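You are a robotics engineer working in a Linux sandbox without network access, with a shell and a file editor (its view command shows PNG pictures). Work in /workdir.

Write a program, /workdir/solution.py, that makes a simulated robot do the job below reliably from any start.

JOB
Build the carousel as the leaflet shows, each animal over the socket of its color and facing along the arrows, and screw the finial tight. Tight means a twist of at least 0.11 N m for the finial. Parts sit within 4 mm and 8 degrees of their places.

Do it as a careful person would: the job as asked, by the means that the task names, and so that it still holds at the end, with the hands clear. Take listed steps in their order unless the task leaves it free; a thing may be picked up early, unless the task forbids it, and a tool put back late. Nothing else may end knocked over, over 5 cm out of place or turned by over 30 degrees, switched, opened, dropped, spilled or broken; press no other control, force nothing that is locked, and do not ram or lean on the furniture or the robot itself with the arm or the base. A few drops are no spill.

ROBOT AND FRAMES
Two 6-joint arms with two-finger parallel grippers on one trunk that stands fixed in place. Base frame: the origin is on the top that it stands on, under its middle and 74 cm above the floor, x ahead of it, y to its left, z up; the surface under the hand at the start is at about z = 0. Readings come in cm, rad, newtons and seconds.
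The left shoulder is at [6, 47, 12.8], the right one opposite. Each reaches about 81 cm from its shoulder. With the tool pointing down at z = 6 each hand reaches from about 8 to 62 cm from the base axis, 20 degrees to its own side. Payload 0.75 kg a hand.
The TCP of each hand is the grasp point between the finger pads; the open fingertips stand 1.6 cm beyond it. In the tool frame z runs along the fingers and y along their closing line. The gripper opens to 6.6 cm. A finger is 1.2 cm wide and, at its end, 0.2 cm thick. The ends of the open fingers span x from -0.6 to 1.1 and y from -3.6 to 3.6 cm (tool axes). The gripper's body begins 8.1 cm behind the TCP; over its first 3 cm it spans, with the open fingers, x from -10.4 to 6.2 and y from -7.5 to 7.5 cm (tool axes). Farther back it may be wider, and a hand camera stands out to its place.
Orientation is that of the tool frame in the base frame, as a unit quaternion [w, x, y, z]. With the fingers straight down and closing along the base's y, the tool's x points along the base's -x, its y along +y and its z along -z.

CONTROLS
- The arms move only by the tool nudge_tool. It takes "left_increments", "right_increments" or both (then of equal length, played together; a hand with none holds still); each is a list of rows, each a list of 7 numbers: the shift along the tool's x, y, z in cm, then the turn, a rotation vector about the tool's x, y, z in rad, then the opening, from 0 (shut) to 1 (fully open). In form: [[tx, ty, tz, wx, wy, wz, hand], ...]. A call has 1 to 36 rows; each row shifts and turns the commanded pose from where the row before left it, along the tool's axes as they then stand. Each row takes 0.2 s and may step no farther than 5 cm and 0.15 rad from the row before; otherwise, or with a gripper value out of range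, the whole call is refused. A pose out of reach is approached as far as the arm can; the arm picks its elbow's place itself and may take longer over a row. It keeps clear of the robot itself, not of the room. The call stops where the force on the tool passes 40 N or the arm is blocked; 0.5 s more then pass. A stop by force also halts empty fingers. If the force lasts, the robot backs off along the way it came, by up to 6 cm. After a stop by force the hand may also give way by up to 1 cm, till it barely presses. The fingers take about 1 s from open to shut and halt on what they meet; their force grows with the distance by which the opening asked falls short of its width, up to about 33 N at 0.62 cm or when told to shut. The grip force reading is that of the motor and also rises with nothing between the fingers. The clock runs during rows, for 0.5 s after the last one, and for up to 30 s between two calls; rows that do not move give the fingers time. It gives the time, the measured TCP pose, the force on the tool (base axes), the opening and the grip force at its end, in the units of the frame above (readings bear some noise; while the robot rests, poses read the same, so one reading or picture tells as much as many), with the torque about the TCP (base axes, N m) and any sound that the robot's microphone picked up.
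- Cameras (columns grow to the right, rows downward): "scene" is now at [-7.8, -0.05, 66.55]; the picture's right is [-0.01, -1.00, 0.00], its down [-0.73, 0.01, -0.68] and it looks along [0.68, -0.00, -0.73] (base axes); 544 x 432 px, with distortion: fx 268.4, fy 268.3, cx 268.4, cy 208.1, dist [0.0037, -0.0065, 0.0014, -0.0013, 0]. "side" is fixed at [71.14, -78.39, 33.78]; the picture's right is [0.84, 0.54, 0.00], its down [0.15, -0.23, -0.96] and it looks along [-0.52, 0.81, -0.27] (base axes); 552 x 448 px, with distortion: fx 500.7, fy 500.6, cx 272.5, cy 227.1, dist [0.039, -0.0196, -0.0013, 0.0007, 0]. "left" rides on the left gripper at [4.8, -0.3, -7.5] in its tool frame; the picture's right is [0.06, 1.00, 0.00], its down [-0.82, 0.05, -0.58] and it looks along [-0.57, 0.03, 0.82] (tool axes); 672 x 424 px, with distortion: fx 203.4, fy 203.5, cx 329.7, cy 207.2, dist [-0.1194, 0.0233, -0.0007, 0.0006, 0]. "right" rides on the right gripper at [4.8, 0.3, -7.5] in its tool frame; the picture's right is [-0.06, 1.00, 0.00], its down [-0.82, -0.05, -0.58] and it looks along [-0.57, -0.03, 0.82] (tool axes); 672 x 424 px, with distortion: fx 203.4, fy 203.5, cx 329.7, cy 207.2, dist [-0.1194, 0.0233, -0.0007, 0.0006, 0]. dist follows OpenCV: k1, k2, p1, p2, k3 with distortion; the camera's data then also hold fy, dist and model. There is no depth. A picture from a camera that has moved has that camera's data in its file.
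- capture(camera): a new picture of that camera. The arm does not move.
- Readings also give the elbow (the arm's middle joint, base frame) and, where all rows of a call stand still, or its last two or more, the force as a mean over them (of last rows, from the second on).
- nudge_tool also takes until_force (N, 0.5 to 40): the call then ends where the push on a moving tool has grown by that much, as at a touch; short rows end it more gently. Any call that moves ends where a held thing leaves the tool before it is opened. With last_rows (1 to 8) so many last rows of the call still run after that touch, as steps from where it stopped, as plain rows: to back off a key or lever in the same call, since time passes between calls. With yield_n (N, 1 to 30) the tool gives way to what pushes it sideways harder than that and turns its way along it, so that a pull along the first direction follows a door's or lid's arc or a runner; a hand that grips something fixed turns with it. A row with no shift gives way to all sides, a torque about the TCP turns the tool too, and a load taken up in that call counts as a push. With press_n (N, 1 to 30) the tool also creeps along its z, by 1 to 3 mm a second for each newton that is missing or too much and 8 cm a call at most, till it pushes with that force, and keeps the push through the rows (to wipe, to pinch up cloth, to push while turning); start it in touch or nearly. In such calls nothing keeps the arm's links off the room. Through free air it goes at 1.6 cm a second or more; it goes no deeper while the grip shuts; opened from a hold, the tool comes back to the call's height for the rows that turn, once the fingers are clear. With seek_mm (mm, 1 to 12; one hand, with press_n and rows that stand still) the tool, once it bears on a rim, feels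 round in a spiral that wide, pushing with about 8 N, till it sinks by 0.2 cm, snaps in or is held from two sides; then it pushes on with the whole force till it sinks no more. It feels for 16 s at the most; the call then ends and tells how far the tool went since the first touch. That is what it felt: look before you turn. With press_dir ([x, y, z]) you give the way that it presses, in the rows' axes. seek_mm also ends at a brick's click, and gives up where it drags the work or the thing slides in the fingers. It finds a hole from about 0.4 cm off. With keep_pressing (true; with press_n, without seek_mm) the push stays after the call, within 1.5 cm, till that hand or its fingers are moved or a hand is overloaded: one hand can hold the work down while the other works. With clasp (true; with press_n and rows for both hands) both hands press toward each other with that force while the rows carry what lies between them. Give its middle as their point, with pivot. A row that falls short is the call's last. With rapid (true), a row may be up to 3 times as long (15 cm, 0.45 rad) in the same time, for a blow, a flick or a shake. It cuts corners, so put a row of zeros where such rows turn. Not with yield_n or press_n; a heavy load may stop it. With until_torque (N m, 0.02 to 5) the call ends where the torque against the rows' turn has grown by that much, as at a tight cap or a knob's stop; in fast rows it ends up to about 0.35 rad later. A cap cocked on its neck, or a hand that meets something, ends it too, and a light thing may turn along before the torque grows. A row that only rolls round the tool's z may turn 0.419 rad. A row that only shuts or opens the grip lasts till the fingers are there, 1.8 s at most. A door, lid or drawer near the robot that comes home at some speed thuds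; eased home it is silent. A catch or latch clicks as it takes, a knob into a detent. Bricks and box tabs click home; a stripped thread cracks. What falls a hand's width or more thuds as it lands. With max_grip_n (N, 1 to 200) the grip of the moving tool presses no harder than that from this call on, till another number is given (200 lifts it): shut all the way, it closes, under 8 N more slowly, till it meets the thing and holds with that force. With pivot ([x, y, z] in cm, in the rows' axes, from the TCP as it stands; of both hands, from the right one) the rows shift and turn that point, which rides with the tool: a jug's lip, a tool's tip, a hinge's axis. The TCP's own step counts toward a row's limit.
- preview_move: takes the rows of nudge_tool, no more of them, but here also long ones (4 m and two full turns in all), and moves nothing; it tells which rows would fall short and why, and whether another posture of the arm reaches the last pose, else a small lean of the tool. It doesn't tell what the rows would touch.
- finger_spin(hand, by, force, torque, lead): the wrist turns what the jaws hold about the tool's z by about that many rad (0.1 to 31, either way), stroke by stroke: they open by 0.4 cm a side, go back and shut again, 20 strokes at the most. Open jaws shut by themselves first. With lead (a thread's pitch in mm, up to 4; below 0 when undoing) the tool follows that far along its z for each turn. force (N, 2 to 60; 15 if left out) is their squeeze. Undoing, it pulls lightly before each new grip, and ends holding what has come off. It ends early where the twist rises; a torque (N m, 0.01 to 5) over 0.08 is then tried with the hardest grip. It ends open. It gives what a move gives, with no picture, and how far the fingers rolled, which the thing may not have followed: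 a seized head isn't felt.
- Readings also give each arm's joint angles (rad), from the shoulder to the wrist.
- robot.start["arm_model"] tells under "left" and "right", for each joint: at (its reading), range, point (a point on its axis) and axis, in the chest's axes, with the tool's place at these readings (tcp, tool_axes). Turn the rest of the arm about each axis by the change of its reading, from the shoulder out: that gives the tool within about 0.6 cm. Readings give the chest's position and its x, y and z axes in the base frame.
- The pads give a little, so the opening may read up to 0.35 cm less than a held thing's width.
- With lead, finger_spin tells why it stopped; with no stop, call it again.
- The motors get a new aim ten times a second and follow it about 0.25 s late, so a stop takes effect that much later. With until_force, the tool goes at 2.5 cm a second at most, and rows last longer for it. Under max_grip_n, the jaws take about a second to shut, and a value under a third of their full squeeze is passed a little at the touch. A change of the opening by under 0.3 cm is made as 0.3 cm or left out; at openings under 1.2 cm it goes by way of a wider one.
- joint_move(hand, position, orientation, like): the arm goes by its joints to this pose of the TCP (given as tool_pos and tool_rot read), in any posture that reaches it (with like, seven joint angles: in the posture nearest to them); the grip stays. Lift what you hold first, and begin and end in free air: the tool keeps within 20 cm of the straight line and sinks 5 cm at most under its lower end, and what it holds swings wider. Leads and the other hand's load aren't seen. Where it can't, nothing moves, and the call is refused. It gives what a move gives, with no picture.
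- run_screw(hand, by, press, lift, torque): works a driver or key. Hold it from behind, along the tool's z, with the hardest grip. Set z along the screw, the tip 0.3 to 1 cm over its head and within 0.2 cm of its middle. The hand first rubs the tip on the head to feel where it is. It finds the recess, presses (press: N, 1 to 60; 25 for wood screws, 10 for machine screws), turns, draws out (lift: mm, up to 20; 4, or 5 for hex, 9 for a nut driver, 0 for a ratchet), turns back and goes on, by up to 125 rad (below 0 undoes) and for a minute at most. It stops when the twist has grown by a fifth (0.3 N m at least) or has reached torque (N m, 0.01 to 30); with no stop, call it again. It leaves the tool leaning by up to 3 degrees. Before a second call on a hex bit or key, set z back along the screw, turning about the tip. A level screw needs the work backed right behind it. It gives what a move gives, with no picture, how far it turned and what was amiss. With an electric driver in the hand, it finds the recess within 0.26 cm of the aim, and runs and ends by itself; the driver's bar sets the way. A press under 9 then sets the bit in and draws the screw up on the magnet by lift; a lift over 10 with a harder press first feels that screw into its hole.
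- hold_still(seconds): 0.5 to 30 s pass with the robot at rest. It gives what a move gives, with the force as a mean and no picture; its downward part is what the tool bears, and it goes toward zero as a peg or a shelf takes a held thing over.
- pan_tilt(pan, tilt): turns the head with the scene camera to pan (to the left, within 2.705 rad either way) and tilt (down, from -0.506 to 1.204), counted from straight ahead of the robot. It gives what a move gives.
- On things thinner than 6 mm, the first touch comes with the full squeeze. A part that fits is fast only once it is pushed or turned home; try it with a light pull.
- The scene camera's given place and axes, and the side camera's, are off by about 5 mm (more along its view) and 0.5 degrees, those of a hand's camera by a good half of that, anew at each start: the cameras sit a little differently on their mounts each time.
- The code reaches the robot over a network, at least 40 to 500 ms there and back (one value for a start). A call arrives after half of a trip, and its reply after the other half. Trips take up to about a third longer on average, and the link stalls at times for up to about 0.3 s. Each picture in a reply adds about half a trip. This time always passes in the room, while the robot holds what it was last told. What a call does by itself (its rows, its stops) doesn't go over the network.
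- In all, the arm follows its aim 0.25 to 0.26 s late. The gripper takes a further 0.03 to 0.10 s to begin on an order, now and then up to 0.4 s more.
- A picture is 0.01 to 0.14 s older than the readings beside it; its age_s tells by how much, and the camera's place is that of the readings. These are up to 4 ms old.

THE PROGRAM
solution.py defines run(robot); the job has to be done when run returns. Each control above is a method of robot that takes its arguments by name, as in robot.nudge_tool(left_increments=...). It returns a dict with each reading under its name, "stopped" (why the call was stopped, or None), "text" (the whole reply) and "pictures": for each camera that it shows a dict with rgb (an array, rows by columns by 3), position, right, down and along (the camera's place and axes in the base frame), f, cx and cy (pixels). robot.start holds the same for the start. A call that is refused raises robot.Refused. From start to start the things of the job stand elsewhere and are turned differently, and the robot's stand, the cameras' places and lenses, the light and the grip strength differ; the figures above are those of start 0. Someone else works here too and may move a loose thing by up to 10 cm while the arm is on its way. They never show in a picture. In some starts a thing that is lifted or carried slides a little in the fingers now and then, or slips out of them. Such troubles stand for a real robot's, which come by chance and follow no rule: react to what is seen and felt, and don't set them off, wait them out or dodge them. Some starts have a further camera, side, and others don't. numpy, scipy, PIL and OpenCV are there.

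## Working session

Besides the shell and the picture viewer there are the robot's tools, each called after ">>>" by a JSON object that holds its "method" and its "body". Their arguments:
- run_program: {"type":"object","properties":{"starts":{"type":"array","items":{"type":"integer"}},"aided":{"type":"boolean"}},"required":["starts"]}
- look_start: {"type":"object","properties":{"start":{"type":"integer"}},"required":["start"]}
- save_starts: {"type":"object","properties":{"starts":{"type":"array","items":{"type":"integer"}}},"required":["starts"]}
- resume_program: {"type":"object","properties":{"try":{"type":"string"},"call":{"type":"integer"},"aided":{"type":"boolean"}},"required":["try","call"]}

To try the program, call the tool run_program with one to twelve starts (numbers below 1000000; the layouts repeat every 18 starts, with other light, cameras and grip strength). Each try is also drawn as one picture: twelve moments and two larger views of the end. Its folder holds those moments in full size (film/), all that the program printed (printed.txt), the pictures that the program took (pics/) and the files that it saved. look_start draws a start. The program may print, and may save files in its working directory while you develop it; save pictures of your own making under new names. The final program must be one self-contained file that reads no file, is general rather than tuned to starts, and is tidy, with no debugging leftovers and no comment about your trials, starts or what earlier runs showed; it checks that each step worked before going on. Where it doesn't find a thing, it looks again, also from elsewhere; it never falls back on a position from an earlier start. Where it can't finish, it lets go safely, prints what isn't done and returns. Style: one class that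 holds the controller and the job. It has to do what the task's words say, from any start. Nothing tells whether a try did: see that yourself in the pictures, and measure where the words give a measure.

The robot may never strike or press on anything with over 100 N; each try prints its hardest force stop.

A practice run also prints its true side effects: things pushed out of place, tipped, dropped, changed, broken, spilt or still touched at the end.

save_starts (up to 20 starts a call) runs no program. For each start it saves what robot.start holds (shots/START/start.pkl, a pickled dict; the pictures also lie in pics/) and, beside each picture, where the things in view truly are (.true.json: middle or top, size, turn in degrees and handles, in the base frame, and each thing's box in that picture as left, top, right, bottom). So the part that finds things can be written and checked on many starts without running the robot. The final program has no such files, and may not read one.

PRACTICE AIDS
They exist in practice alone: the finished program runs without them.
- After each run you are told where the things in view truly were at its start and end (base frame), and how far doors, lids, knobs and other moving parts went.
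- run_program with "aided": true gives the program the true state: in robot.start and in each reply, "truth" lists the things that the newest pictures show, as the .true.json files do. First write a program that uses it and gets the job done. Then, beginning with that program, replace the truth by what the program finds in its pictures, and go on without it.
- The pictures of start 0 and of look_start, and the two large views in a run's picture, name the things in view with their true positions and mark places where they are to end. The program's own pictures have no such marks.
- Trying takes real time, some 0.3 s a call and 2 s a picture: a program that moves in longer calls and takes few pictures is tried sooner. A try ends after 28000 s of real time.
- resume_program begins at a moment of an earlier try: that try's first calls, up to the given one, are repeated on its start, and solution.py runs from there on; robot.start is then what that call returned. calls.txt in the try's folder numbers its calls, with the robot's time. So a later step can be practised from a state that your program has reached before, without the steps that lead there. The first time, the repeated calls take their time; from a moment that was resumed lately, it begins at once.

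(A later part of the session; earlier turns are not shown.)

```bash
cd /workdir && cat src/e_find.py src/f_plan.py
```

```text
    # ---- finding the parts

    def note(self, shape, pose, sure):
        thing = SimpleNamespace(shape=shape, pose=pose, sure=sure, seated=False, socket=None, area=0.0)
        self.things.append(thing)
        return thing

    def forget(self, thing):
        self.things = [other for other in self.things if other is not thing]

    def head_view(self):
        """A head picture, aligned with the board, with the arms and the leaflet masked."""
        picture = self.robot.capture(camera="scene")["pictures"]["scene"]
        view = make_view(picture, self.to_world @ picture_pose(picture), self.head_gain)
        hidden = np.uint8(silhouette(view, [LEAFLET], np.eye(4)))
        for arm in self.arms:
            balls, tool = self.bulk(arm), self.tool(arm)
            elbow = spot_of(arm.base @ turn(Z, arm.joints[0]) @ turn(Y, arm.joints[1]), UPPER_ARM)
            links = np.r_[np.linspace(arm.base[:3, 3], elbow, 10), np.linspace(elbow, spot_of(tool, -HAND * UP), 10)]
            points = carry(inverse(view.pose), np.r_[carry(tool, balls[:, :3]), links])
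            for point, radius in zip(points, np.r_[balls[:, 3], np.full(20, 4.0)] + 0.7):
                if point[2] > 10:
                    cv2.circle(hidden, np.int32(pixels(view, point)).tolist(), int(view.focal[0] * radius / point[2]), 1, -1)
        view.free = hidden == 0
        start = view.pose
        step, _ = align([(view, BOARD), (view, BASE)], lambda x: [inverse(start @ twist(x))] * 2,
                        [0.5] * 3 + [0.01] * 3, (8, 5, 3, 2))
        view.pose = start @ twist(step)
        return view

    def surveys(self):
        """Looks over the table ever more thoroughly, and pauses after each look."""
        table = carry(self.to_world, block((3, -54, 0), (63, 54, 0)))
        yield self.survey(self.head_view(), table)
        for arm in self.arms:
            self.park(arm)
        yield self.survey(self.head_view(), table)
        for spot in SEARCH_SPOTS:
            for view in self.views_of(SimpleNamespace(shape=CANOPY, pose=shift(spot)), 1):
                yield self.survey(view, lathe([(16, 0)], spot))

    def survey(self, view, region):
        """Forgets things that a view shows to be gone, and notes the patches in a region that nothing explains."""
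        free = view.free & ~silhouette(view, [LEAFLET], np.eye(4))
        view.free = free & ~self.drawn(view, [thing for thing in self.things if thing.seated])
        for thing in self.things:
            if not thing.seated and thing.shape is not POLE:
                shown = read_mask(view.free, project(view, carry(thing.pose, thing.shape.corners))).mean()
                least = 0.7 if thing.shape.radius > 5 else 0.35 if thing.sure else np.inf
                if shown > 0.6 and coverage(view, thing.shape, thing.pose)[1] < least:
                    self.forget(thing)
        view.free = free & silhouette(view, [region], np.eye(4))
        self.note_patches(view)

    @staticmethod
    def drawn(view, things):
        return silhouette(view, [carry(thing.pose, piece) for thing in things for piece in thing.shape.pieces], np.eye(4))

    def bare_base(self, view):
        """The pixels in which the base shows."""
        covered = self.drawn(view, [thing for thing in self.things if thing.seated and thing.shape is PLATFORM])
        return silhouette(view, BASE.pieces, np.eye(4)) & widen(~covered, 2)

    def track_platform(self, view):
        """Measures how the platform has turned and shifted, and takes what rides on it along."""
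        platform, free = self.seated(PLATFORM), view.free
        others = [t for t in self.things if t.sure and t.pose[2, 3] > platform.pose[2, 3] + 0.5 and (t.seated or t.shape.radius > 5)]
        view.free = free & ~widen(self.drawn(view, others) | silhouette(view, MAST.pieces, np.eye(4)), 1)
        guesses = [*platform.pose @ turn(Z, np.array([0, -0.08, 0.08, -0.2, 0.2])), turn_to_sockets([view], platform.pose)]
        found = [fit_pose([view], PLATFORM, pose, [0.2, 0.2, 0.1, 1e-4, 1e-4, 0.1], (6, 4, 3, 2)) for pose in guesses]
        votes = [sum(np.sum(silhouette(view, PLATFORM.coats[paint], pose) & view.free & (paint_map(view, paint) > 0.5))
                     for paint in SOCKET_PAINTS) * share * (1 + 0.1 * (k == 0)) for k, (pose, share) in enumerate(found)]
        view.free = free
        if max(votes) > 0.8 * (view.focal[0] / length(view.pose[:3, 3] - platform.pose[:3, 3])) ** 2:
            pose = found[np.argmax(votes)][0]
            moved = shift([*pose[:2, 3], platform.pose[2, 3]]) @ turn(Z, heading(pose[:3, 0])) @ inverse(platform.pose)
            for thing in self.things:
                if thing is platform or thing.seated and thing.socket:
                    thing.pose = moved @ thing.pose

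    def note_patches(self, view):
        """Notes a guess for each colored patch that no known thing explains."""
        scale = view.focal[0] / view.pose[2, 3]
        for shapes in ([PLATFORM], [CANOPY], *([s for s in SMALL_PARTS if s.patch == paint] for paint in PAINTS)):
            shapes = [shape for shape in shapes if self.wanted(shape)]
            if not shapes:
                continue
            paint, large = shapes[0].patch, shapes[0].radius > 5
            known = self.bare_base(view) & (paint == "purple") | silhouette(view, [
                carry(thing.pose, piece) for thing in self.things for coat, pieces in thing.shape.coats.items()
                for piece in pieces if paint in (coat, thing.shape.patch) or thing.shape.radius > 5 and not thing.sure], np.eye(4))
            paint = "brass" if shapes[0] is WASHER else paint
            for blob in find_blobs(view, paint, (25 if large else 0.5) * scale ** 2, ~widen(known, int(0.7 * scale)), large * 1.5 * scale):
                rim = ground(view, np.argwhere(blob)[:, ::-1], 2.0)
                area = blob.sum() * (length(rim.mean(0) - view.pose[:3, 3]) / view.focal[0]) ** 2
                narrow, wide = sorted(cv2.minAreaRect(np.float32(rim[:, :2]))[1])
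                if narrow > 11 and wide < 26 if large else 1 < area < 45:
                    shape = min(shapes, key=lambda s: abs(np.log(area / s.area)))
                    spot = (rim.min(0) + rim.max(0)) / 2
                    self.note(shape, shift([*spot[:2], self.floor(spot)]), False).area = area

    def wanted(self, shape):
        """Whether a part of this shape is not yet accounted for."""
        return sum(thing.shape is shape and thing.sure for thing in self.things) < shape.count

    @staticmethod
    def floor(spot):
        return BOARD_TOP * bool(np.all(np.abs(spot[:2] - BOARD.middle[:2]) < np.ptp(BOARD.corners[:, :2], axis=0) / 2))

    def mask(self, view, thing):
        """Masks what stands in front of a thing, and other things of its color."""
        eye, spot = view.pose[:3, 3], spot_of(thing.pose, thing.shape.middle)
        heights, alike, ahead = carry(thing.pose, thing.shape.corners)[:, 2], [], []
        for shape, pose in [(MAST, np.eye(4)), *((t.shape, t.pose) for t in self.things if t is not thing and t.sure)]:
            threaded = shape in (MAST, POLE) and length(pose[:2, 3] - spot[:2]) < 0.8
            level = heights.max() if threaded else heights.min() + 0.15
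            for paint, piece in ((paint, carry(pose, piece)) for paint, coat in shape.coats.items() for piece in coat):
                upper = np.maximum(piece, (-np.inf, -np.inf, level))
                if thing.shape.patch in (paint, shape.patch):
                    alike.append(piece)
                elif piece[:, 2].max() > level + 0.1 and (length(upper.mean(0)[:2] - eye[:2]) < length(spot[:2] - eye[:2]) + 0.8
                                                          or length(upper.mean(0) - eye) < length(spot - eye) - 1.5):
                    ahead.append(upper)
        view.free &= ~widen(silhouette(view, alike, np.eye(4)) | self.bare_base(view) & (thing.shape.patch == "purple"), 3)
        view.free &= ~widen(silhouette(view, ahead, np.eye(4)), 2)
        return view

    def vantage(self, arm, thing, taken):
        """Joint angles for a clear, slanting look at a thing from a side not yet taken, and that side; or None."""
        spot, solids = spot_of(thing.pose, thing.shape.middle), self.solids(thing)
        azimuths, tilts, rolls, spans = np.array(list(product(range(-180, 180, 15), (0, 15, 30, 45), (0, 90, 180, -90), (0, 2.5, 5)))).T
        poses = self.viewpoint(arm, spot, aim(self.bearing(arm, spot) + azimuths * DEG, tilts * DEG, rolls * DEG),
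                               (14 + 1.2 * max(thing.shape.radius, thing.shape.height / 2) + spans)[:, None])
        joints, room = self.solve(arm, poses)
        ways = unit((poses @ arm.mount)[:, :3, 3] - spot)
        costs = np.abs(joints - arm.joints) @ [1, 1, 1, 0.3, 0.3, 0.25] + 3 * np.abs(np.arccos(ways[:, 2]) - 33 * DEG) + spans / 8
        for way in taken:
            costs += 8 * np.maximum(0, 45 * DEG - np.arccos(np.clip(ways @ way, -1, 1)))
        costs[(room < 0.05) | (poses[:, 2, 3] < LOOKING_HEIGHT)] = np.inf
        order = np.argsort(costs)[:min(400, np.isfinite(costs).sum())]
        if not len(order):
            return None
        lines = spot + ways[order, None] * np.arange(2.0, 14)[:, None]
        costs = costs[order] + 2.5 * np.maximum(0, 1.2 - distance(solids, lines).min(1))
        costs[self.clearance(arm, joints[order], hand_balls(WIDEST), self.solids()) < 1.8] = np.inf
        return (joints[order[costs.argmin()]], ways[order[costs.argmin()]]) if np.isfinite(costs.min()) else None

    def views_of(self, thing, count):
        """Yields close views of a thing, each from another side."""
        taken = []
        for arm in sorted(self.arms, key=lambda a: length(thing.pose[:2, 3] - a.base[:2, 3]) + 6 * a.parked):
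            while not arm.load and len(taken) < count and (vantage := self.vantage(arm, thing, taken)):
                self.travel(arm, vantage[0], opening=WIDEST)
                taken.append(vantage[1])
                yield self.look(arm)

    def examine(self, thing):
        """Looks at a thing closely to tell what it is and how it lies; forgets it if it is not there."""
        spot, shapes = spot_of(thing.pose, thing.shape.middle), [thing.shape]
        if not thing.sure and thing.shape.radius < 5:
            shapes += [s for s in SMALL_PARTS if s.patch == thing.shape.patch and s is not thing.shape and self.wanted(s)]
        views, score = [], 0.0
        for view in self.views_of(thing, 4):
            views.append(self.mask(view, thing))
            if len(views) > 1:
                shape, (pose, score) = max(((s, locate(views, s, spot)) for s in shapes), key=lambda option: option[1][1])
                if score > 0.75 or pose is None and len(views) > 2:
                    break
        if score < 0.55:
            self.forget(thing)
            return False
        thing.shape, thing.pose, thing.sure = shape, settle(views, shape, pose), True
        return True

    def find(self, station):
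        """A loose part for a station, with its place and that of its neighbors known."""
        shape = station.shape
        for _ in self.surveys():
            guesses = [t for t in self.things if not t.sure and t.shape.patch == shape.patch and (t.shape.radius > 5) == (shape.radius > 5)]
            for guess in sorted(guesses, key=lambda t: t.shape is not shape):
                if self.wanted(shape):
                    self.examine(guess)
            if not self.wanted(shape):
                break
        else:
            self.examine(self.note(shape, station.seats[0], False))
        loose = [thing for thing in self.things if thing.shape is shape and thing.sure and not thing.seated]
        if not loose:
            raise Setback(f"the {shape.name} is not in view")
        thing = min(loose, key=lambda t: min(length(t.pose[:2, 3] - station.mouth[:2]), 15))
        for other in self.things:
            if not other.sure and length(other.pose[:2, 3] - thing.pose[:2, 3]) < 6 + other.shape.radius + shape.radius:
                self.examine(other)
        return thing

    # ---- planning a part's way to its place

    def station(self, shape, socket):
        """Where a part belongs: its seats with their costs, and the point at which it first meets its rod or socket."""
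        below = [thing for thing in self.things if thing.seated and thing.socket == socket]
        if socket is None:
            seat, mouth = shift((BASE_TOP + sum(thing.shape.height for thing in below)) * UP), MAST_TOP * UP
        else:
            foot = self.seated(PLATFORM).pose @ turn(Z, SOCKET_PAINTS.index(socket) * np.pi / 2) @ shift([SOCKET_CIRCLE, 0, 0])
            rise = SOCKET_FLOOR if shape is POLE else SOCKET_TOP + sum(t.shape.height for t in below if t.shape is not POLE)
            seat = foot @ shift(rise * UP) @ turn(Z, np.pi / 2)
            mouth = spot_of(foot, (SOCKET_TOP if shape is POLE else SOCKET_FLOOR + POLE.height) * UP)
        yaws = np.arange(24 if shape.rounded else 1) * 15 * DEG
        costs = 2 * np.sin(2 * yaws) ** 2 * (shape is PLATFORM)
        return SimpleNamespace(shape=shape, socket=socket, seats=seat @ turn(Z, yaws), costs=costs, mouth=mouth,
                               depth=mouth[2] - seat[2, 3])

    def seated(self, shape, socket=None):
        return next(thing for thing in self.things if thing.seated and thing.shape is shape and thing.socket == socket)

    def stretch(self, arm, tools, rise):
        """Joint angles for tool poses, and what it costs to work there and `rise` higher so near the arm's limits."""
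        joints, room = self.solve(arm, tools)
        above, higher = self.solve(arm, shift(rise * UP) @ tools)
        room = np.minimum(room, higher)
        usable = (room > 0) & (np.abs(above - joints).max(-1) < 0.3 + 0.07 * rise)
        return joints, np.where(usable, 2 * np.exp(-np.maximum(room, 0) / 0.1) + STRAINED * (room < 0.04), np.inf)

    def crowding(self, arm, joints, widths, solids, give=0.0):
        """What it costs to have the hand at joint angles, opened round a width, so near the floor and the solids.

        At a high cost, the hand may come nearer by `give` than it should.
        """
        costs = np.zeros(len(joints))
        for width in np.unique(widths):
            balls = hand_balls(min(width + SLACK, WIDEST))
            needed = np.r_[0.1 + 0.04 * (1.6 - balls[:, 2]), np.ones(6)]
            for bodies, weight, scale in ((FLOORS, 1.0, 0.15), (solids, 3.0, 0.4)):
                chosen = np.flatnonzero((widths == width) & np.isfinite(costs))
                spare = (self.gaps(arm, joints[chosen], balls, bodies, 6.0) - needed).min(1)
                costs[chosen] += np.where(spare < -give, np.inf, weight * np.exp(-np.maximum(spare, 0) / scale) + (10 - 40 * spare) * (spare < 0))
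        return costs

    def rest_costs(self, arm, shape, poses, solids, allowed=True, give=0.0):
        """The cost of each hold on a part at each resting pose, and the best twin of that pose."""
        holds, turned = holds_of(shape.name), poses[:, None] @ twins(shape)
        upward = np.einsum("ptj,hkj->pthk", turned[..., 2, :3], holds.poses[:, 1:3, :3])
        costs = np.full(upward.shape[:3], np.inf)
        chosen = np.nonzero((np.abs(upward[..., 0]) < 0.5) & (upward[..., 1] < -0.5) & allowed)
        tools = turned[chosen[:2]] @ inverse(holds.poses)[chosen[2]]
        joints, strain = self.stretch(arm, tools, 5.0)
        for failed in self.shunned:
            strain += 2.0 * (length(tools[:, :3, 3] - failed[:3, 3]) < 2) * (np.sum(tools[:, :3, :3] * failed[:3, :3], (1, 2)) > 2.85)
        usable = np.isfinite(strain)
        strain[usable] += self.crowding(arm, joints[usable], holds.widths[chosen[2]][usable], solids, give)
        costs[chosen] = strain + holds.costs[chosen[2]] + 4 * upward[chosen][:, 0] ** 2
        return costs.min(1), costs.argmin(1)

    def lowering_costs(self, arm, station, entries, widths, solids):
        """The cost of threading a part from tool poses at the mouth, and how deep the hand can follow it."""
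        least, lowest = min(station.depth, 1.2 + (station.shape is not WASHER) * 0.6), station.depth
        costs = self.stretch(arm, shift(-least * UP) @ entries, least + 3.0)[1]
        best, depths = np.full(len(entries), np.inf), np.zeros(len(entries))
        previous = self.solve(arm, entries)[0]
        if station.shape is FINIAL:
            turned, strain = self.stretch(arm, turn(Z, -FIRST_TURN) @ entries, 2.0)
            costs += strain + np.where(np.abs(turned - previous).max(1) < 1.3, 15 * (1 + entries[:, 2, 2]), np.inf)
        for depth in (-1.5, *np.linspace(least, lowest, int((lowest - least) / 1.6) + 1)):
            chosen = np.flatnonzero(np.isfinite(costs))
            joints, room = self.solve(arm, shift(-depth * UP) @ entries[chosen])
            near = self.crowding(arm, joints, widths[chosen], solids)
            near[(room < 0.01) | (np.abs(joints - previous[chosen]).max(1) > 0.6)] = np.inf
            previous[chosen] = joints
            costs[chosen] += 0.25 * near
            total = costs[chosen] + near + (lowest - depth) * (0.25 if station.shape.rounded else 2.0)
            better = (total < best[chosen]) & (depth > 0)
            best[chosen[better]], depths[chosen[better]] = total[better], depth
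        return best, depths

    def finish_costs(self, arm, station, solids):
        """The cost of each hold for putting a part in its place."""
        holds = holds_of(station.shape.name)
        chosen, costs = np.flatnonzero(np.isfinite(holds.threading)), np.full(len(holds.costs), np.inf)
        entries = shift(station.depth * UP) @ station.seats[:, None] @ inverse(holds.poses[chosen])
        lowering = self.lowering_costs(arm, station, entries.reshape(-1, 4, 4),
                                       np.tile(holds.widths[chosen], len(entries)), solids)[0]
        costs[chosen] = (lowering.reshape(len(entries), -1) + station.costs[:, None]).min(0) + holds.threading[chosen]
        return costs

    def rests(self, thing, solids):
        """Poses in which a part may be set down on the way, each with a cost."""
        shape, reach = thing.shape, max(thing.shape.radius, thing.shape.height / 2)
        grid = np.array([(x, y, 0.0) for x in np.arange(-25, 14, 1.5) for y in np.arange(-38, 39, 1.5)])
        grid[:, 2] = [self.floor(spot) for spot in grid]
        edge = np.abs(np.max(np.abs(grid[:, :2] - BOARD.middle[:2]) - np.ptp(BOARD.corners[:, :2], axis=0) / 2, 1))
        room = np.minimum(distance(solids, grid + 0.8 * UP, 9.0 + reach), edge + 3.0) - reach
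        grid, room = grid[(room > 2.5) & (edge > reach + 0.3)], room[(room > 2.5) & (edge > reach + 0.3)]
        if not len(grid):
            return np.zeros((0, 4, 4)), np.zeros(0)
        anchors = (thing.pose[:2, 3], (-18, 0), (-15, 10), (-15, -10), (0, 22), (0, -22), (8, 14), (8, -14))
        spots = grid[sorted({np.argmax(room - 0.35 * length(grid[:, :2] - anchor)) for anchor in anchors})]
        yaws = turn(Z, np.arange(12) * 30 * DEG)
        stands = [(np.eye(4), 0.0)] if len(twins(shape)) > 1 else [(yaw, 0.0) for yaw in yaws]
        if shape is FINIAL:
            stands += [(yaw @ turn(Y, lean * DEG), 1 + lean / 30) for yaw in yaws for lean in FINIAL_FACETS
                       if (lean + 20) * DEG < lean_of(thing.pose)]
        if not shape.rounded:
            stands += [(yaw @ turn(X, lean * DEG), 0.0) for yaw in yaws for lean in (90, -90) if lean_of(thing.pose) > 0.5]
        if shape is POLE:
            stands = [(yaw @ turn(Y, np.pi / 2), 3.0) for yaw in yaws[:6]]
        poses, costs = [], []
        for spot, (attitude, cost) in product(spots, stands):
            middle = spot_of(attitude, shape.middle)
            poses.append(shift(spot - [*middle[:2], carry(attitude, shape.corners)[:, 2].min()]) @ attitude)
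            costs.append(cost)
        return np.array(poses), np.array(costs)

    def plan(self, thing, station):
        """The next move of a part: the arm, the hold, the part's pose as it is taken, and a rest (None: its place)."""
        shape, solids = thing.shape, self.solids(thing, floors=False)
        picks, turned = map(np.array, zip(*(self.rest_costs(arm, shape, thing.pose[None], solids, give=0.5) for arm in self.arms)))
        picks, finish = picks[:, 0], np.array([self.finish_costs(arm, station, solids) for arm in self.arms])
        onward, rests, table = np.full(picks.shape, np.inf), [], None
        if (picks + finish).min() > REGRASP:
            rests, extra = self.rests(thing, solids)
        if len(rests):
            allowed = (holds_of(shape.name).costs < 0.2) | np.isfinite(picks).any(0) | np.isfinite(finish).any(0)
            allowed |= not shape.rounded and lean_of(thing.pose) > 0.5
            table = np.array([self.rest_costs(arm, shape, rests, solids, allowed)[0] for arm in self.arms])
            value = REGRASP + extra + (table + finish[:, None]).min((0, 2))
            value = np.minimum(value, REGRASP + extra + (table + (table + value[:, None]).min(1, keepdims=True)).min((0, 2)))
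            table = table + value[:, None]
            onward = table.min(1)
        totals = picks + np.minimum(finish, onward)
        side, hold = np.unravel_index(totals.argmin(), totals.shape)
        if np.isinf(totals[side, hold]):
            raise Setback(f"no way to take the {shape.name} to its place")
        return SimpleNamespace(arm=self.arms[side], hold=holds_of(shape.name).poses[hold], width=holds_of(shape.name).widths[hold],
                               pose=thing.pose @ twins(shape)[turned[side, 0, hold]], cost=totals[side, hold],
                               rest=None if finish[side, hold] <= onward[side, hold] else rests[table[side, :, hold].argmin()])
```

```bash
cd /workdir && cat src/g_work.py src/z_run.py; cat dev/e20.py; cat dev/trace.py
```

```text
    # ---- handling the parts

    def grasp(self, thing, move):
        """Checks from just above that a part is still where it was, and grips it."""
        arm, shape = move.arm, thing.shape
        self.shunned.append(move.pose @ inverse(move.hold))
        self.travel(arm, self.solve(arm, shift(5 * UP) @ self.shunned[-1])[0], opening=min(WIDEST, move.width + 2 * SLACK))
        view = self.mask(self.look(arm), thing)
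        pose, share = best_fit(view, shape, shift(2.2 * NEARBY) @ move.pose, [0.3, 0.3, 0.05, 0.004, 0.004, 0.02], (8, 5, 3, 2, 2))
        if share < 0.35:
            thing.sure = False
            raise Setback(f"the {shape.name} is no longer where it was")
        tool = pose @ inverse(move.hold)
        arm.opening = min(WIDEST, move.width + SLACK)
        self.slide(arm, shift(2 * UP) @ tool, speed=2, tolerance=0.2)
        self.slide(arm, tool, tolerance=0.13)
        self.grip(arm, 0)
        if abs(arm.width - move.width) > 0.65 or arm.width < EMPTY:
            self.grip(arm, max(move.width, arm.width) + SLACK)
            thing.sure = False
            raise Setback(f"the fingers have missed the {shape.name}")
        miss = untwist(inverse(self.tool(arm)) @ tool)
        arm.load, arm.hold, arm.held = thing, twist(miss * [1, 0, 1, 0, 1, 0]) @ move.hold, move.width
        arm.share, arm.tries, arm.dabs = 1.0, 0, []

    def pick(self, thing, move):
        self.grasp(thing, move)
        self.rise(move.arm, 5)
        self.feel(move.arm)
        self.shunned.pop()

    def check_load(self, arm):
        """Opens fingers that have lost their part, since they may have shut on a rod instead."""
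        thing = arm.load
        if thing and arm.width < min(1.0, arm.held - 0.55):
            thing.pose, thing.sure, arm.load = shift([*self.tip(arm)[:2], 3.0]), False, None
            self.grip(arm, 2 * SLACK)
            raise Setback(f"the {thing.shape.name} has slipped out of the hand")

    def feel(self, arm):
        """Measures how the part sits in the hand; returns the view, with the part masked."""
        self.check_load(arm)
        shape, view = arm.load.shape, self.look(arm)
        pads, large = view.tool @ shift([0.35, 0, 1]), shape.radius > 5
        slips = [twist([x, 0, z, 0, angle, 0]) for x, z, angle in SLIPS if not (angle and shape is WASHER)]
        guesses = pads @ np.array(slips) @ inverse(pads) @ view.tool @ arm.hold
        if shape is PLATFORM:
            guesses = np.array([turn_to_sockets([view], pose) for pose in guesses])
        spread = [0.15, 0.05, 0.1, 0.01 + 0.01 * large, 0.015 if shape is WASHER else 0.04, 0.01 + 0.01 * large]
        pose, arm.share = best_fit(view, shape, guesses, spread, (14, 8, 5, 3, 2, 2) if large else (8, 5, 3, 2, 2),
                                   pads, enough=min(0.7, 0.85 * arm.share))
        arm.hold = inverse(view.tool) @ pose
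        view.free &= ~widen(silhouette(view, shape.pieces, pose), 3)
        return view

    def release(self, arm):
        """Lets go where the hand is, and rises."""
        if arm.load:
            arm.load.pose = self.tool(arm) @ arm.hold
        self.grip(arm, max(arm.held, arm.width) + SLACK)
        arm.load = None
        with suppress(Setback):
            self.rise(arm, 4)

    def put(self, arm, rests=None):
        """Sets the held part down: in a given resting pose, else where it was or wherever there is room."""
        thing, solids, extra = arm.load, self.solids(arm.load, floors=False), [0.0]
        if rests is None:
            rests, extra = self.rests(thing, solids)
            if thing.shape is not POLE and length(thing.pose[:2, 3]) > BASE.radius + 1:
                rests, extra = np.array([*rests, thing.pose]), [*extra, 1.0 + 5 * (lean_of(thing.pose) > 0.1)]
        poses = (rests[:, None] @ twins(thing.shape)).reshape(-1, 4, 4)
        tools = poses @ inverse(arm.hold)
        joints, costs = self.stretch(arm, tools, 5.0)
        usable = np.isfinite(costs) & (tools[:, 2, 2] < -0.3)
        if not usable.any():
            raise Setback(f"no place to set the {thing.shape.name} down")
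        lifts = np.maximum(0, 0.05 - self.clearance(arm, joints, hand_balls(arm.held + SLACK), solids + FLOORS))
        costs += np.repeat(extra, len(twins(thing.shape))) + 4 * tools[:, 2, 1] ** 2 + 20 * lifts
        costs[usable] += np.minimum(self.crowding(arm, joints[usable], np.full(usable.sum(), arm.held), solids), 20)
        best = np.where(usable, costs, np.inf).argmin()
        rest = shift(lifts[best] * UP) @ poses[best]
        self.travel(arm, self.solve(arm, shift(5 * UP) @ rest @ inverse(arm.hold))[0])
        self.feel(arm)
        tool = rest @ inverse(arm.hold)
        with suppress(Setback):
            self.slide(arm, shift(UP) @ tool, tolerance=0.3)
            self.glide(arm, self.line(arm, shift(-0.15 * UP) @ tool), speed=0.5, free=False)
        self.release(arm)
        thing.pose = poses[best]
        self.examine(thing)

    # ---- threading a part

    def lookout(self, arm, entry, mouth):
        """Joint angles near a tool pose from which the mouth shows past the held part and the fingers."""
        view, solids = arm.view, self.solids(arm.load)
        hand = view.pose @ inverse(arm.mount)
        free = ~widen(silhouette(view, finger_pieces(arm.width), hand) | silhouette(view, arm.load.shape.pieces, hand @ arm.hold), 6)
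        spans, angles = np.array(list(product(np.arange(0, 16, 0.5), np.arange(-180, 180, 20) * DEG))).T
        steps = spot_of(turn(Z, heading(entry[:3, 0]) + angles), (1, 0, 0)) * spans[:, None]
        tools = shift(steps + 1.3 * UP) @ entry
        joints, room = self.solve(arm, tools)
        shown = read_mask(free, pixels(view, carry(inverse(tools @ arm.mount), lathe([(0.9, 0)], mouth, 8)))).all(1)
        usable = shown & (room > 0.02) & (np.abs(joints - self.solve(arm, entry)[0]).max(1) < 0.7)
        for k in np.flatnonzero(usable):
            way = self.line(arm, shift(1.3 * UP) @ entry, tools[k], joints[k])
            ray = mouth + np.linspace(0.25, 0.9, 12)[:, None] * (spot_of(tools[k], arm.mount[:3, 3]) - mouth)
            if self.clearance(arm, np.vstack([joints[k], way]), self.bulk(arm), solids).min() > 0.5 and distance(solids, ray).min() > 0.5:
                return joints[k]
        return self.solve(arm, shift(1.3 * UP) @ entry)[0]

    def sight_mouth(self, view, station):
        """Where the top of the mast, of a pole or of a socket is, as seen in a view, and how well it shows."""
        if station.shape is FINIAL:
            shape, pose = RING, self.seated(RING).pose
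        elif station.socket is None:
            shape, pose = MAST_TIP if station.shape is RING else MAST, np.eye(4)
        elif station.shape is POLE:
            shape, pose = SOCKETS[station.socket], shift(station.mouth - SOCKET_TOP * UP)
        else:
            shape, pose = POLE, shift(station.mouth - POLE.height * UP)
        if shape is not RING:
            view.free &= silhouette(view, [lathe([(1.7, -0.6), (1.7, 0)], station.mouth)], np.eye(4))
        guesses = shift(3.3 * NEARBY) @ pose
        found, share = best_fit(view, shape, guesses, [0.3, 0.3, 0.1 if shape is RING else 1e-3, 1e-4, 1e-4, 1e-4], enough=0.85)
        return station.mouth + found[:3, 3] - pose[:3, 3], share

    def tip(self, arm, joints=None):
        """The lower end of the held part's bore."""
        return spot_of(self.tool(arm, joints), arm.hold[:3, 3])

    def slopes(self, arm):
        """How the held part's lower end moves with each joint."""
        return (self.tip(arm, arm.joints + 1e-4 * np.eye(6)) - self.tip(arm)).T / 1e-4

    def center(self, arm, mouth):
        """Uses the wrist, which moves finest, to bring the part where the shoulder alone will lower it onto the mouth."""
        for _ in range(4):
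            slopes = self.slopes(arm)[:, [1, 3, 4]]
            change = np.clip(np.linalg.lstsq(slopes, mouth - self.tip(arm), rcond=1e-3)[0][1:], -0.08, 0.08)
            if length(slopes[:2, 1:] @ change) < 0.05:
                break
            moving = np.r_[0, 0, 0, np.abs(slopes[:2, 1:] * change).max(0) > 0.025, 0]
            goal = arm.joints + moving * np.r_[0, 0, 0, change, 0]
            self.glide(arm, [goal + moving * np.r_[0, 0, 0, 0.012 * np.sign(slopes[2, 1:]), 0], goal], speed=0.3)

    def nod(self, arm, heights, free):
        """Brings the part's lower end to one height after the other, by the shoulder alone."""
        changes = (np.array(heights) - self.tip(arm)[2]) / self.slopes(arm)[2, 1]
        self.glide(arm, arm.joints + np.outer(changes, np.eye(6)[1]), speed=0.3, free=free)

    def dab(self, arm, mouth):
        """Lowers the part where the mouth most likely is, judging by its sighting and by the dabs so far."""
        odds = (1 + (length(AROUND) / 0.2) ** 2) ** -2
        for spot, partway in arm.dabs:
            near = np.exp(-(length((mouth + AROUND - spot)[..., :2]) / 0.13) ** 2)
            odds *= (0.02 + near ** 0.4) * (1 - 0.6 * near ** 3) if partway else 1 - 0.85 * near
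        self.center(arm, mouth + AROUND.reshape(-1, 3)[cv2.GaussianBlur(odds, (0, 0), 2).argmax()])
        self.nod(arm, [mouth[2] - 0.6], free=False)
        arm.dabs.append((self.tip(arm), self.tip(arm)[2] < mouth[2] - 0.3))

    def enter(self, arm, mouth, count):
        """Dabs the part at the mouth until it goes in."""
        width = arm.width
        for _ in range(count):
            self.dab(arm, mouth)
            if arm.dabs[-1][1]:
                self.nod(arm, [mouth[2] - 1.1], free=False)
                if self.tip(arm)[2] < mouth[2] - 0.75:
                    self.feel(arm)
                    way, lean = self.tip(arm) - mouth, lean_of(self.tool(arm) @ arm.hold)
                    if way[2] < -0.6 and length(way[:2]) < 0.7 and lean < 12 * DEG and abs(arm.width - width) < 0.2:
                        return True
                    arm.dabs.pop()
                    return False
            self.nod(arm, self.tip(arm)[2] + np.array([1.1, 0.6]), free=True)
        return False

    def catch_thread(self, arm, mouth, count):
        """Sets the finial on the mast and gives it a first turn, until it holds against a light pull."""
        start = self.tool(arm)
        for _ in range(count):
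            self.dab(arm, mouth)
            axis, doubtful = shift(self.tip(arm)), self.tip(arm)[2] > mouth[2] + 0.4
            turns = turn(Z, np.linspace(0, -FIRST_TURN, 9)[1:])
            self.glide(arm, self.solve(arm, axis @ turns @ inverse(axis) @ shift(-0.2 * UP) @ self.tool(arm))[0], free=False)
            height = self.tip(arm)[2]
            self.nod(arm, [height + 0.9], free=False)
            if self.tip(arm)[2] < height + 0.35 and doubtful:
                self.nod(arm, [height + 1.5], free=False)
            if self.tip(arm)[2] < height + 0.35:
                return True
            self.slide(arm, shift(0.5 * UP) @ start)
            self.slide(arm, start, tolerance=0.2)
        return False

    def best_entry(self, arm, station, hold, width, thing):
        """The best seat for a held part, the tool's pose at the mouth, and how deep the hand can follow; or None."""
        entries = shift(station.depth * UP) @ station.seats @ inverse(hold)
        costs, depths = self.lowering_costs(arm, station, entries, np.full(len(entries), width), self.solids(thing, floors=False))
        best = (costs + station.costs).argmin()
        return (best, entries[best], depths[best]) if np.isfinite(costs[best]) else None

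    def sight_mast(self, thing, station, move):
        """Sights the mast with the empty hand from where it will thread a part that hides the mast."""
        arm = move.arm
        entry = self.best_entry(arm, station, move.hold, move.width, thing)[1]
        self.travel(arm, self.solve(arm, shift(UP) @ entry)[0], margin=1.5, opening=WIDEST)
        mouth, share = self.sight_mouth(self.look(arm), station)
        arm.mast = mouth if share > 0.4 else station.mouth

    def insert(self, arm, shape, socket):
        """Threads the held part, lowers it and lets go."""
        thing, station = arm.load, self.station(shape, socket)
        choice = self.best_entry(arm, station, arm.hold, arm.held, thing)
        if choice is None or arm.tries >= (1 if shape is FINIAL else len(DABS)):
            return self.put(arm)
        (best, planned, depth), mouth = choice, arm.mast
        count, arm.tries = DABS[arm.tries], arm.tries + 1
        if shape.radius > 5:
            self.travel(arm, self.solve(arm, shift(2.5 * UP) @ planned)[0], margin=1.5)
        else:
            self.travel(arm, self.lookout(arm, planned, station.mouth), margin=1.5)
        view = self.feel(arm)
        if socket:
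            self.track_platform(view)
            station = self.station(shape, socket)
        if length(untwist(inverse(planned) @ station.seats[best] @ inverse(arm.hold))[3:]) > 10 * DEG:
            return None
        if shape.radius < 5:
            mouth, share = self.sight_mouth(view, station)
            if share < 0.25 and socket and shape is not POLE:
                return self.verify(self.seated(POLE, socket))
        entry = shift(mouth - station.seats[best, :3, 3]) @ station.seats[best]
        self.slide(arm, shift(1.3 * UP) @ entry @ inverse(arm.hold), tolerance=0.3)
        self.feel(arm)
        self.slide(arm, shift(0.7 * UP) @ entry @ inverse(arm.hold), tolerance=0.2)
        if not (self.catch_thread if shape is FINIAL else self.enter)(arm, mouth, count):
            raise Setback(f"the {shape.name} does not go in")
        if shape is not FINIAL:
            drift = (station.mouth - mouth) * (socket is not None and shape is not POLE) * depth / (POLE.height - 1.4)
            with suppress(Setback):
                self.glide(arm, self.line(arm, shift(drift - (depth - 0.05) * UP) @ entry @ inverse(arm.hold)), speed=0.8, free=False)
        self.release(arm)
        thing.pose, thing.seated, thing.socket = entry if shape is FINIAL else station.seats[best], True, socket
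        return self.verify(thing, self.look(arm))

    # ---- checking and mending

    def verify(self, thing, *views):
        """Checks that a part sits in its place, looking from further sides if need be."""
        shape = thing.shape
        for view in chain(views, self.views_of(thing, 2)):
            if thing.socket or shape is PLATFORM:
                self.track_platform(view)
            pose, share = fit_pose([self.mask(view, thing)], shape, thing.pose, [0.2, 0.2, 0.3, 0.02, 0.02, 0.15])
            visible, painted = coverage(view, shape, pose)
            if share > 0.45 and visible > 0.2 and painted > 0.45 and sits(shape, pose, thing.pose):
                return
        for other in self.things:
            if other is thing or shape is POLE and other.seated and other.socket == thing.socket:
                other.seated = other.sure = False
        self.examine(thing)
        raise Setback(f"the {shape.name} does not show in its place")

    def adjust(self, thing, station):
        """Accepts a part that is found on its rod; if it is stuck or turned there, sets it right first."""
        shape, seat = thing.shape, station.seats[0]
        if shape is PLATFORM or shape is FINIAL:
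            seat = shift([0, 0, thing.pose[2, 3] if shape is FINIAL else seat[2, 3]]) @ turn(Z, heading(thing.pose[:3, 0]))
        amiss = not sits(shape, thing.pose, seat)
        if amiss:
            self.straighten(thing, shift(max(0, misplacement(shape, thing.pose, seat)[1] - 1.5) * UP) @ seat)
        thing.pose, thing.seated, thing.socket = seat, True, station.socket
        if amiss:
            self.verify(thing)

    def straighten(self, thing, goal):
        """Grips a part and moves it along and about its rod to a pose."""
        shape, holds, solids = thing.shape, holds_of(thing.shape.name), self.solids(thing, floors=False)
        costs, turned = map(np.array, zip(*(self.rest_costs(arm, shape, np.array([thing.pose, goal]), solids) for arm in self.arms)))
        side, hold = np.unravel_index(costs.sum(1).argmin(), costs[:, 0].shape)
        if np.isinf(costs[side, :, hold].sum()):
            raise Setback(f"no way to reach the {shape.name}")
        arm, pose = self.arms[side], thing.pose @ twins(shape)[turned[side, 0, hold]]
        self.grasp(thing, SimpleNamespace(arm=arm, hold=holds.poses[hold], width=holds.widths[hold], pose=pose))
        with suppress(Setback):
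            self.feel(arm)
            now, goals = self.tool(arm) @ arm.hold, goal @ twins(shape)
            goal = goals[np.sum(goals[:, :3, :3] * now[:3, :3], (1, 2)).argmax()]
            goal[:2, 3] = now[:2, 3]
            self.glide(arm, self.line(arm, goal @ inverse(arm.hold)), speed=0.5, free=False)
        self.release(arm)

    # ---- screwing the finial down

    def strokes(self):
        """The arm, and the tool's attitudes along the longest stroke that turns the finial down."""
        options = []
        for arm, tilt in product(self.arms, (15, 22, 30)):
            attitudes = aim(self.bearing(arm, (0, 0)) + np.linspace(55, -55, 12) * DEG, tilt * DEG, 0) @ shift([-0.35, 0, -1])
            usable = self.stretch(arm, shift((MAST_TOP + 0.4) * UP) @ attitudes, 3.5)[1] < STRAINED
            options.append((usable.sum() - tilt / 3 - arm.parked, arm, attitudes[usable]))
        return max(options, key=lambda option: (len(option[2]) > 3, option[0]))[1:]

    def sight_finial(self, arm):
        """Measures where the finial is; returns the gap between it and the ring."""
        view, finial, ring = self.look(arm), self.seated(FINIAL), self.seated(RING)
        pose, score = best_fit(view, FINIAL, shift(np.outer((0, -0.4, 0.4), UP)) @ finial.pose, [0.3, 0.3, 0.2, 1e-3, 1e-3, 1e-3], enough=0.5)
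        if score < 0.35:
            self.rise(arm, 4)
            self.verify(finial)
            raise Setback("the finial does not show well")
        finial.pose = pose
        view.free &= ~widen(silhouette(view, FINIAL.pieces, pose), 3)
        under = fit_pose([view], RING, shift([*pose[:2, 3], ring.pose[2, 3]]), [0.04, 0.04, 0.3, 1e-3, 1e-3, 1e-3])[0]
        return pose[2, 3] - under[2, 3] - RING.height

    def stroke(self, arm, attitudes, **options):
        """Grips the finial, turns it and goes back with open fingers; tells whether its twist has stopped the hand."""
        tools, opening, stopped = shift(self.seated(FINIAL).pose[:3, 3] + 1.4 * UP) @ attitudes, arm.opening, False
        path = self.solve(arm, tools)[0]
        self.slide(arm, tools[0], tolerance=0.12)
        self.grip(arm, 0, max_grip_n=20)
        try:
            self.glide(arm, self.solve(arm, shift(-0.2 * UP) @ tools[1:])[0], speed=1.5, free=False, **options)
        except Setback as stop:
            stopped = "torque" in str(stop)
        self.grip(arm, opening, max_grip_n=200)
        self.glide(arm, path[np.abs(path[:, 5] - arm.joints[5]).argmin()::-1], speed=2)
        return stopped

    def tighten(self):
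        """Turns the finial down on the ring until its twist has stopped the hand twice.

        The hand springs back after such a stop, so a short plain stroke comes last; the light grip limits its twist.
        """
        (arm, attitudes), stops = self.strokes(), 0
        above = shift(self.seated(FINIAL).pose[:3, 3] + 3.9 * UP) @ attitudes[0]
        self.travel(arm, self.solve(arm, above)[0], margin=1.0, opening=FINIAL.grips[0][0] + SLACK)
        for _ in range(500 // len(attitudes)):
            self.sight_finial(arm)
            if stops == 2:
                self.stroke(arm, attitudes[:4])
                break
            stops = stops + 1 if self.stroke(arm, attitudes, until_torque=TWIST) else 0
        gap = self.sight_finial(arm)
        self.rise(arm, 4)
        if stops < 2 or gap > 0.35:
            raise Setback("the finial is not tight on the ring")
        self.tight = True

    # ---- the job

    def undone(self):
        return [(shape, socket) for shape, socket in STEPS
                if not any(thing.seated and thing.shape is shape and thing.socket == socket for thing in self.things)]

    def advance(self, shape, socket):
        """Takes the part of a step one move nearer to its place."""
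        for arm in self.arms:
            if arm.load:
                self.check_load(arm)
                return self.insert(arm, shape, socket) if arm.load.shape is shape else self.put(arm)
        if shape is CANOPY:
            for thing in self.things:
                if thing.seated and not thing.shape.rounded:
                    self.verify(thing)
        station = self.station(shape, socket)
        thing = self.find(station)
        aside, above, _ = misplacement(shape, thing.pose, station.seats[0])
        if aside < 0.9 and -0.6 < above < station.depth + 0.4 and abs(thing.pose[2, 2]) > (0.99 if shape is FINIAL else 0.9):
            return self.adjust(thing, station)
        move = self.plan(thing, station)
        if shape.radius > 5 and move.rest is None:
            self.sight_mast(thing, station, move)
        self.pick(thing, move)
        return None if move.rest is None else self.put(move.arm, move.rest[None])

    def attempt(self, action, *arguments):
        """Runs an action; after a setback, draws the hands back a little. Tells whether it went through."""
        try:
            action(*arguments)
            return True
        except (Setback, self.robot.Refused) as setback:
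            print("Setback:", setback)
        for arm in self.arms:
            with suppress(Setback, self.robot.Refused):
                if arm.load:
                    self.grip(arm, 0)
                    self.check_load(arm)
            with suppress(Setback, self.robot.Refused):
                if not arm.parked:
                    self.rise(arm, 2.5)
        return False

    def build(self):
        """Works through the leaflet's steps, with a limited number of moves for each."""
        moves = Counter()
        if not any(self.attempt(self.prepare) for _ in range(3)):
            return
        while not self.tight and max(moves.values(), default=0) < MOVES:
            if steps := self.undone():
                shape, socket = steps[0]
                moves[shape.name, socket] += 1
                self.attempt(self.advance, shape, socket)
            else:
                moves["tightening"] += MOVES / 4
                self.attempt(self.tighten)

    def finish(self):
        """Sets down what the hands still hold, clears them away and tells what is not done."""
        for arm in self.arms:
            for action in (self.put, self.put, self.release):
                if arm.load:
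                    self.attempt(action, arm)
        for arm in self.arms * 3:
            if not arm.parked:
                self.attempt(self.park, arm)
        for shape, socket in self.undone():
            print(f"Not done: the {shape.name}" + (f" at the {socket} socket" if socket else ""))
        print("The carousel is built, and the finial is tight." if self.tight else "Not done: screwing the finial tight")


def run(robot):
    builder = CarouselBuilder(robot)
    try:
        builder.build()
    finally:
        builder.finish()
_N = Counter()
def _count(b, ok, x, *a):
    _N['bad'] += not ok
    if _N['bad'] == 12 and not ok: raise KeyboardInterrupt
_wrap('attempt', _count)
def job(r):
    if SAVED:
        b = restore(r, SAVED); b.prepare = lambda: None
        vars(b).setdefault('shunned', []); vars(b).setdefault('tight', False)
        for a in b.arms:
            vars(a).setdefault('mast', MAST_TOP * UP); vars(a).setdefault('dabs', [])
        b.read(r.start)
    else: b = CarouselBuilder(r)
    try: b.build()
    except KeyboardInterrupt: print('ABORTED')
    finally: mark(b, 'end'); b.finish()
def run(robot): harness(robot, job, 4500)
# ---- tracing
RAW = dict(vars(CarouselBuilder))
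def _wrap(name, after, before=None):
    f = getattr(CarouselBuilder, name)
    def g(b, *a, **k):
        x = before(b, *a, **k) if before else None
        r = f(b, *a, **k)
        if after: after(b, r, x, *a, **k)
        return r
    setattr(CarouselBuilder, name, g)
_f = lambda v, d=1: '[' + ' '.join('%.*f' % (d, x) for x in v) + ']'
_K = np.array([10, 10, 10, 57.3, 57.3, 57.3])
_c = lambda b: BASE_CALL + len(b.robot.log)
_LOG = []
_print = print
def log(*a):
    s = ' '.join(map(str, a)); _LOG.append(s)
    if OFFLINE: _print(s, flush=True)
    else: open('trace.txt', 'a').write(s + '\n')
OFFLINE = False
def print(*a, **k):
    log(*a)
    if not OFFLINE and not str(a[0]).startswith('--'): _print(*a, **k)
def _pads(h, h0): P = shift([0.35, 0, 1]); return _f(untwist(inverse(P) @ h @ inverse(h0) @ P) * _K)
_wrap('plan', lambda b, m, x, th, st: log(' plan', m.arm.name, 'cost %.1f w %.1f' % (m.cost, m.width), 'tilt %.0f' % (180 - lean_of(m.hold) / DEG), 'at', _f(th.pose[:3, 3]), 'lean %.0f' % (lean_of(th.pose) / DEG), '' if m.rest is None else 'rest ' + _f(m.rest[:3, 3])))
_wrap('feel', lambda b, v, h0, arm: log('  feel', _c(b), _pads(arm.hold, h0), 'sh %.2f w %.2f' % (arm.share, arm.width)), lambda b, arm: arm.hold)
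_wrap('sight_mouth', lambda b, r, x, v, st: log('  mouth', _f((r[0] - st.mouth) * 10), 'sh %.2f' % r[1]))
_wrap('examine', lambda b, r, x, t: log(' examine', _c(b), x, '->', t.shape.name if r else None, _f(t.pose[:3, 3]), 'lean %.0f' % (lean_of(t.pose) / DEG)), lambda b, t: t.shape.name)
_wrap('survey', lambda b, r, x, v, reg: v.focal[0] < 240 and log(' sweep', _c(b)))
_yaw = lambda b: np.r_[heading(b.seated(PLATFORM).pose[:3, 0]) / DEG, b.seated(PLATFORM).pose[:2, 3] * 10]
_wrap('track_platform', lambda b, r, y0, v: log('  platform', _f(_yaw(b)), 'JUMP' * int(abs(wrap((_yaw(b) - y0)[0] * DEG)) > 5 * DEG)), lambda b, v: _yaw(b))
_M = {}
for _n in ('enter', 'catch_thread'):
    _wrap(_n, lambda b, r, x, arm, mouth, n: log('  enter', r, ' '.join(_M['log'])), lambda b, arm, mouth, n: _M.update(mouth=mouth, log=[]))
_wrap('nod', lambda b, r, x, arm, h, free: free or _M['log'].append(_f((b.tip(arm) - _M['mouth']) * 10)))
_wrap('release', None, lambda b, arm: log('  release', _c(b), _f(b.tip(arm), 2), 'F', _f(b.robot.last[arm.name + '_force'], 0)))
_wrap('straighten', None, lambda b, t, g: print(' straighten', t.shape.name, _c(b), _f(untwist(inverse(g) @ t.pose) * _K)))
_wrap('sight_finial', lambda b, r, x, arm: log('  finial', _c(b), _f(b.seated(FINIAL).pose[:3, 3], 2), 'gap %.2f' % r, 'Tz %.2f' % _M.get('tz', 0)))
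_wrap('play', None, lambda b, arm, c, **k: _M.update(tz=b.robot.last[arm.name + '_torque'][2]) if k.get('max_grip_n') == 200 else None)
_wrap('anchor', lambda b, r, x, arm: log('  anchor', _c(b), x, 'adrift' * arm.adrift), lambda b, arm: (b.robot.last.get('stopped') or '')[:70])
_wrap('advance', None, lambda b, s, k: mark(b, s.name + ' ' + str(k)))
_wrap('tighten', None, lambda b: mark(b, 'tighten'))
_fp, _cv = fit_pose, coverage
def fit_pose(views, shape, pose, spread, *a, **k):
    r = _fp(views, shape, pose, spread, *a, **k)
    if list(spread) == [0.2, 0.2, 0.3, 0.02, 0.02, 0.15]: log('  verify', shape.name, _f(untwist(inverse(pose) @ r[0]) * _K), 'sh %.2f' % r[1], 'cov', _f(_cv(views[0], shape, r[0]), 2))
    return r
```

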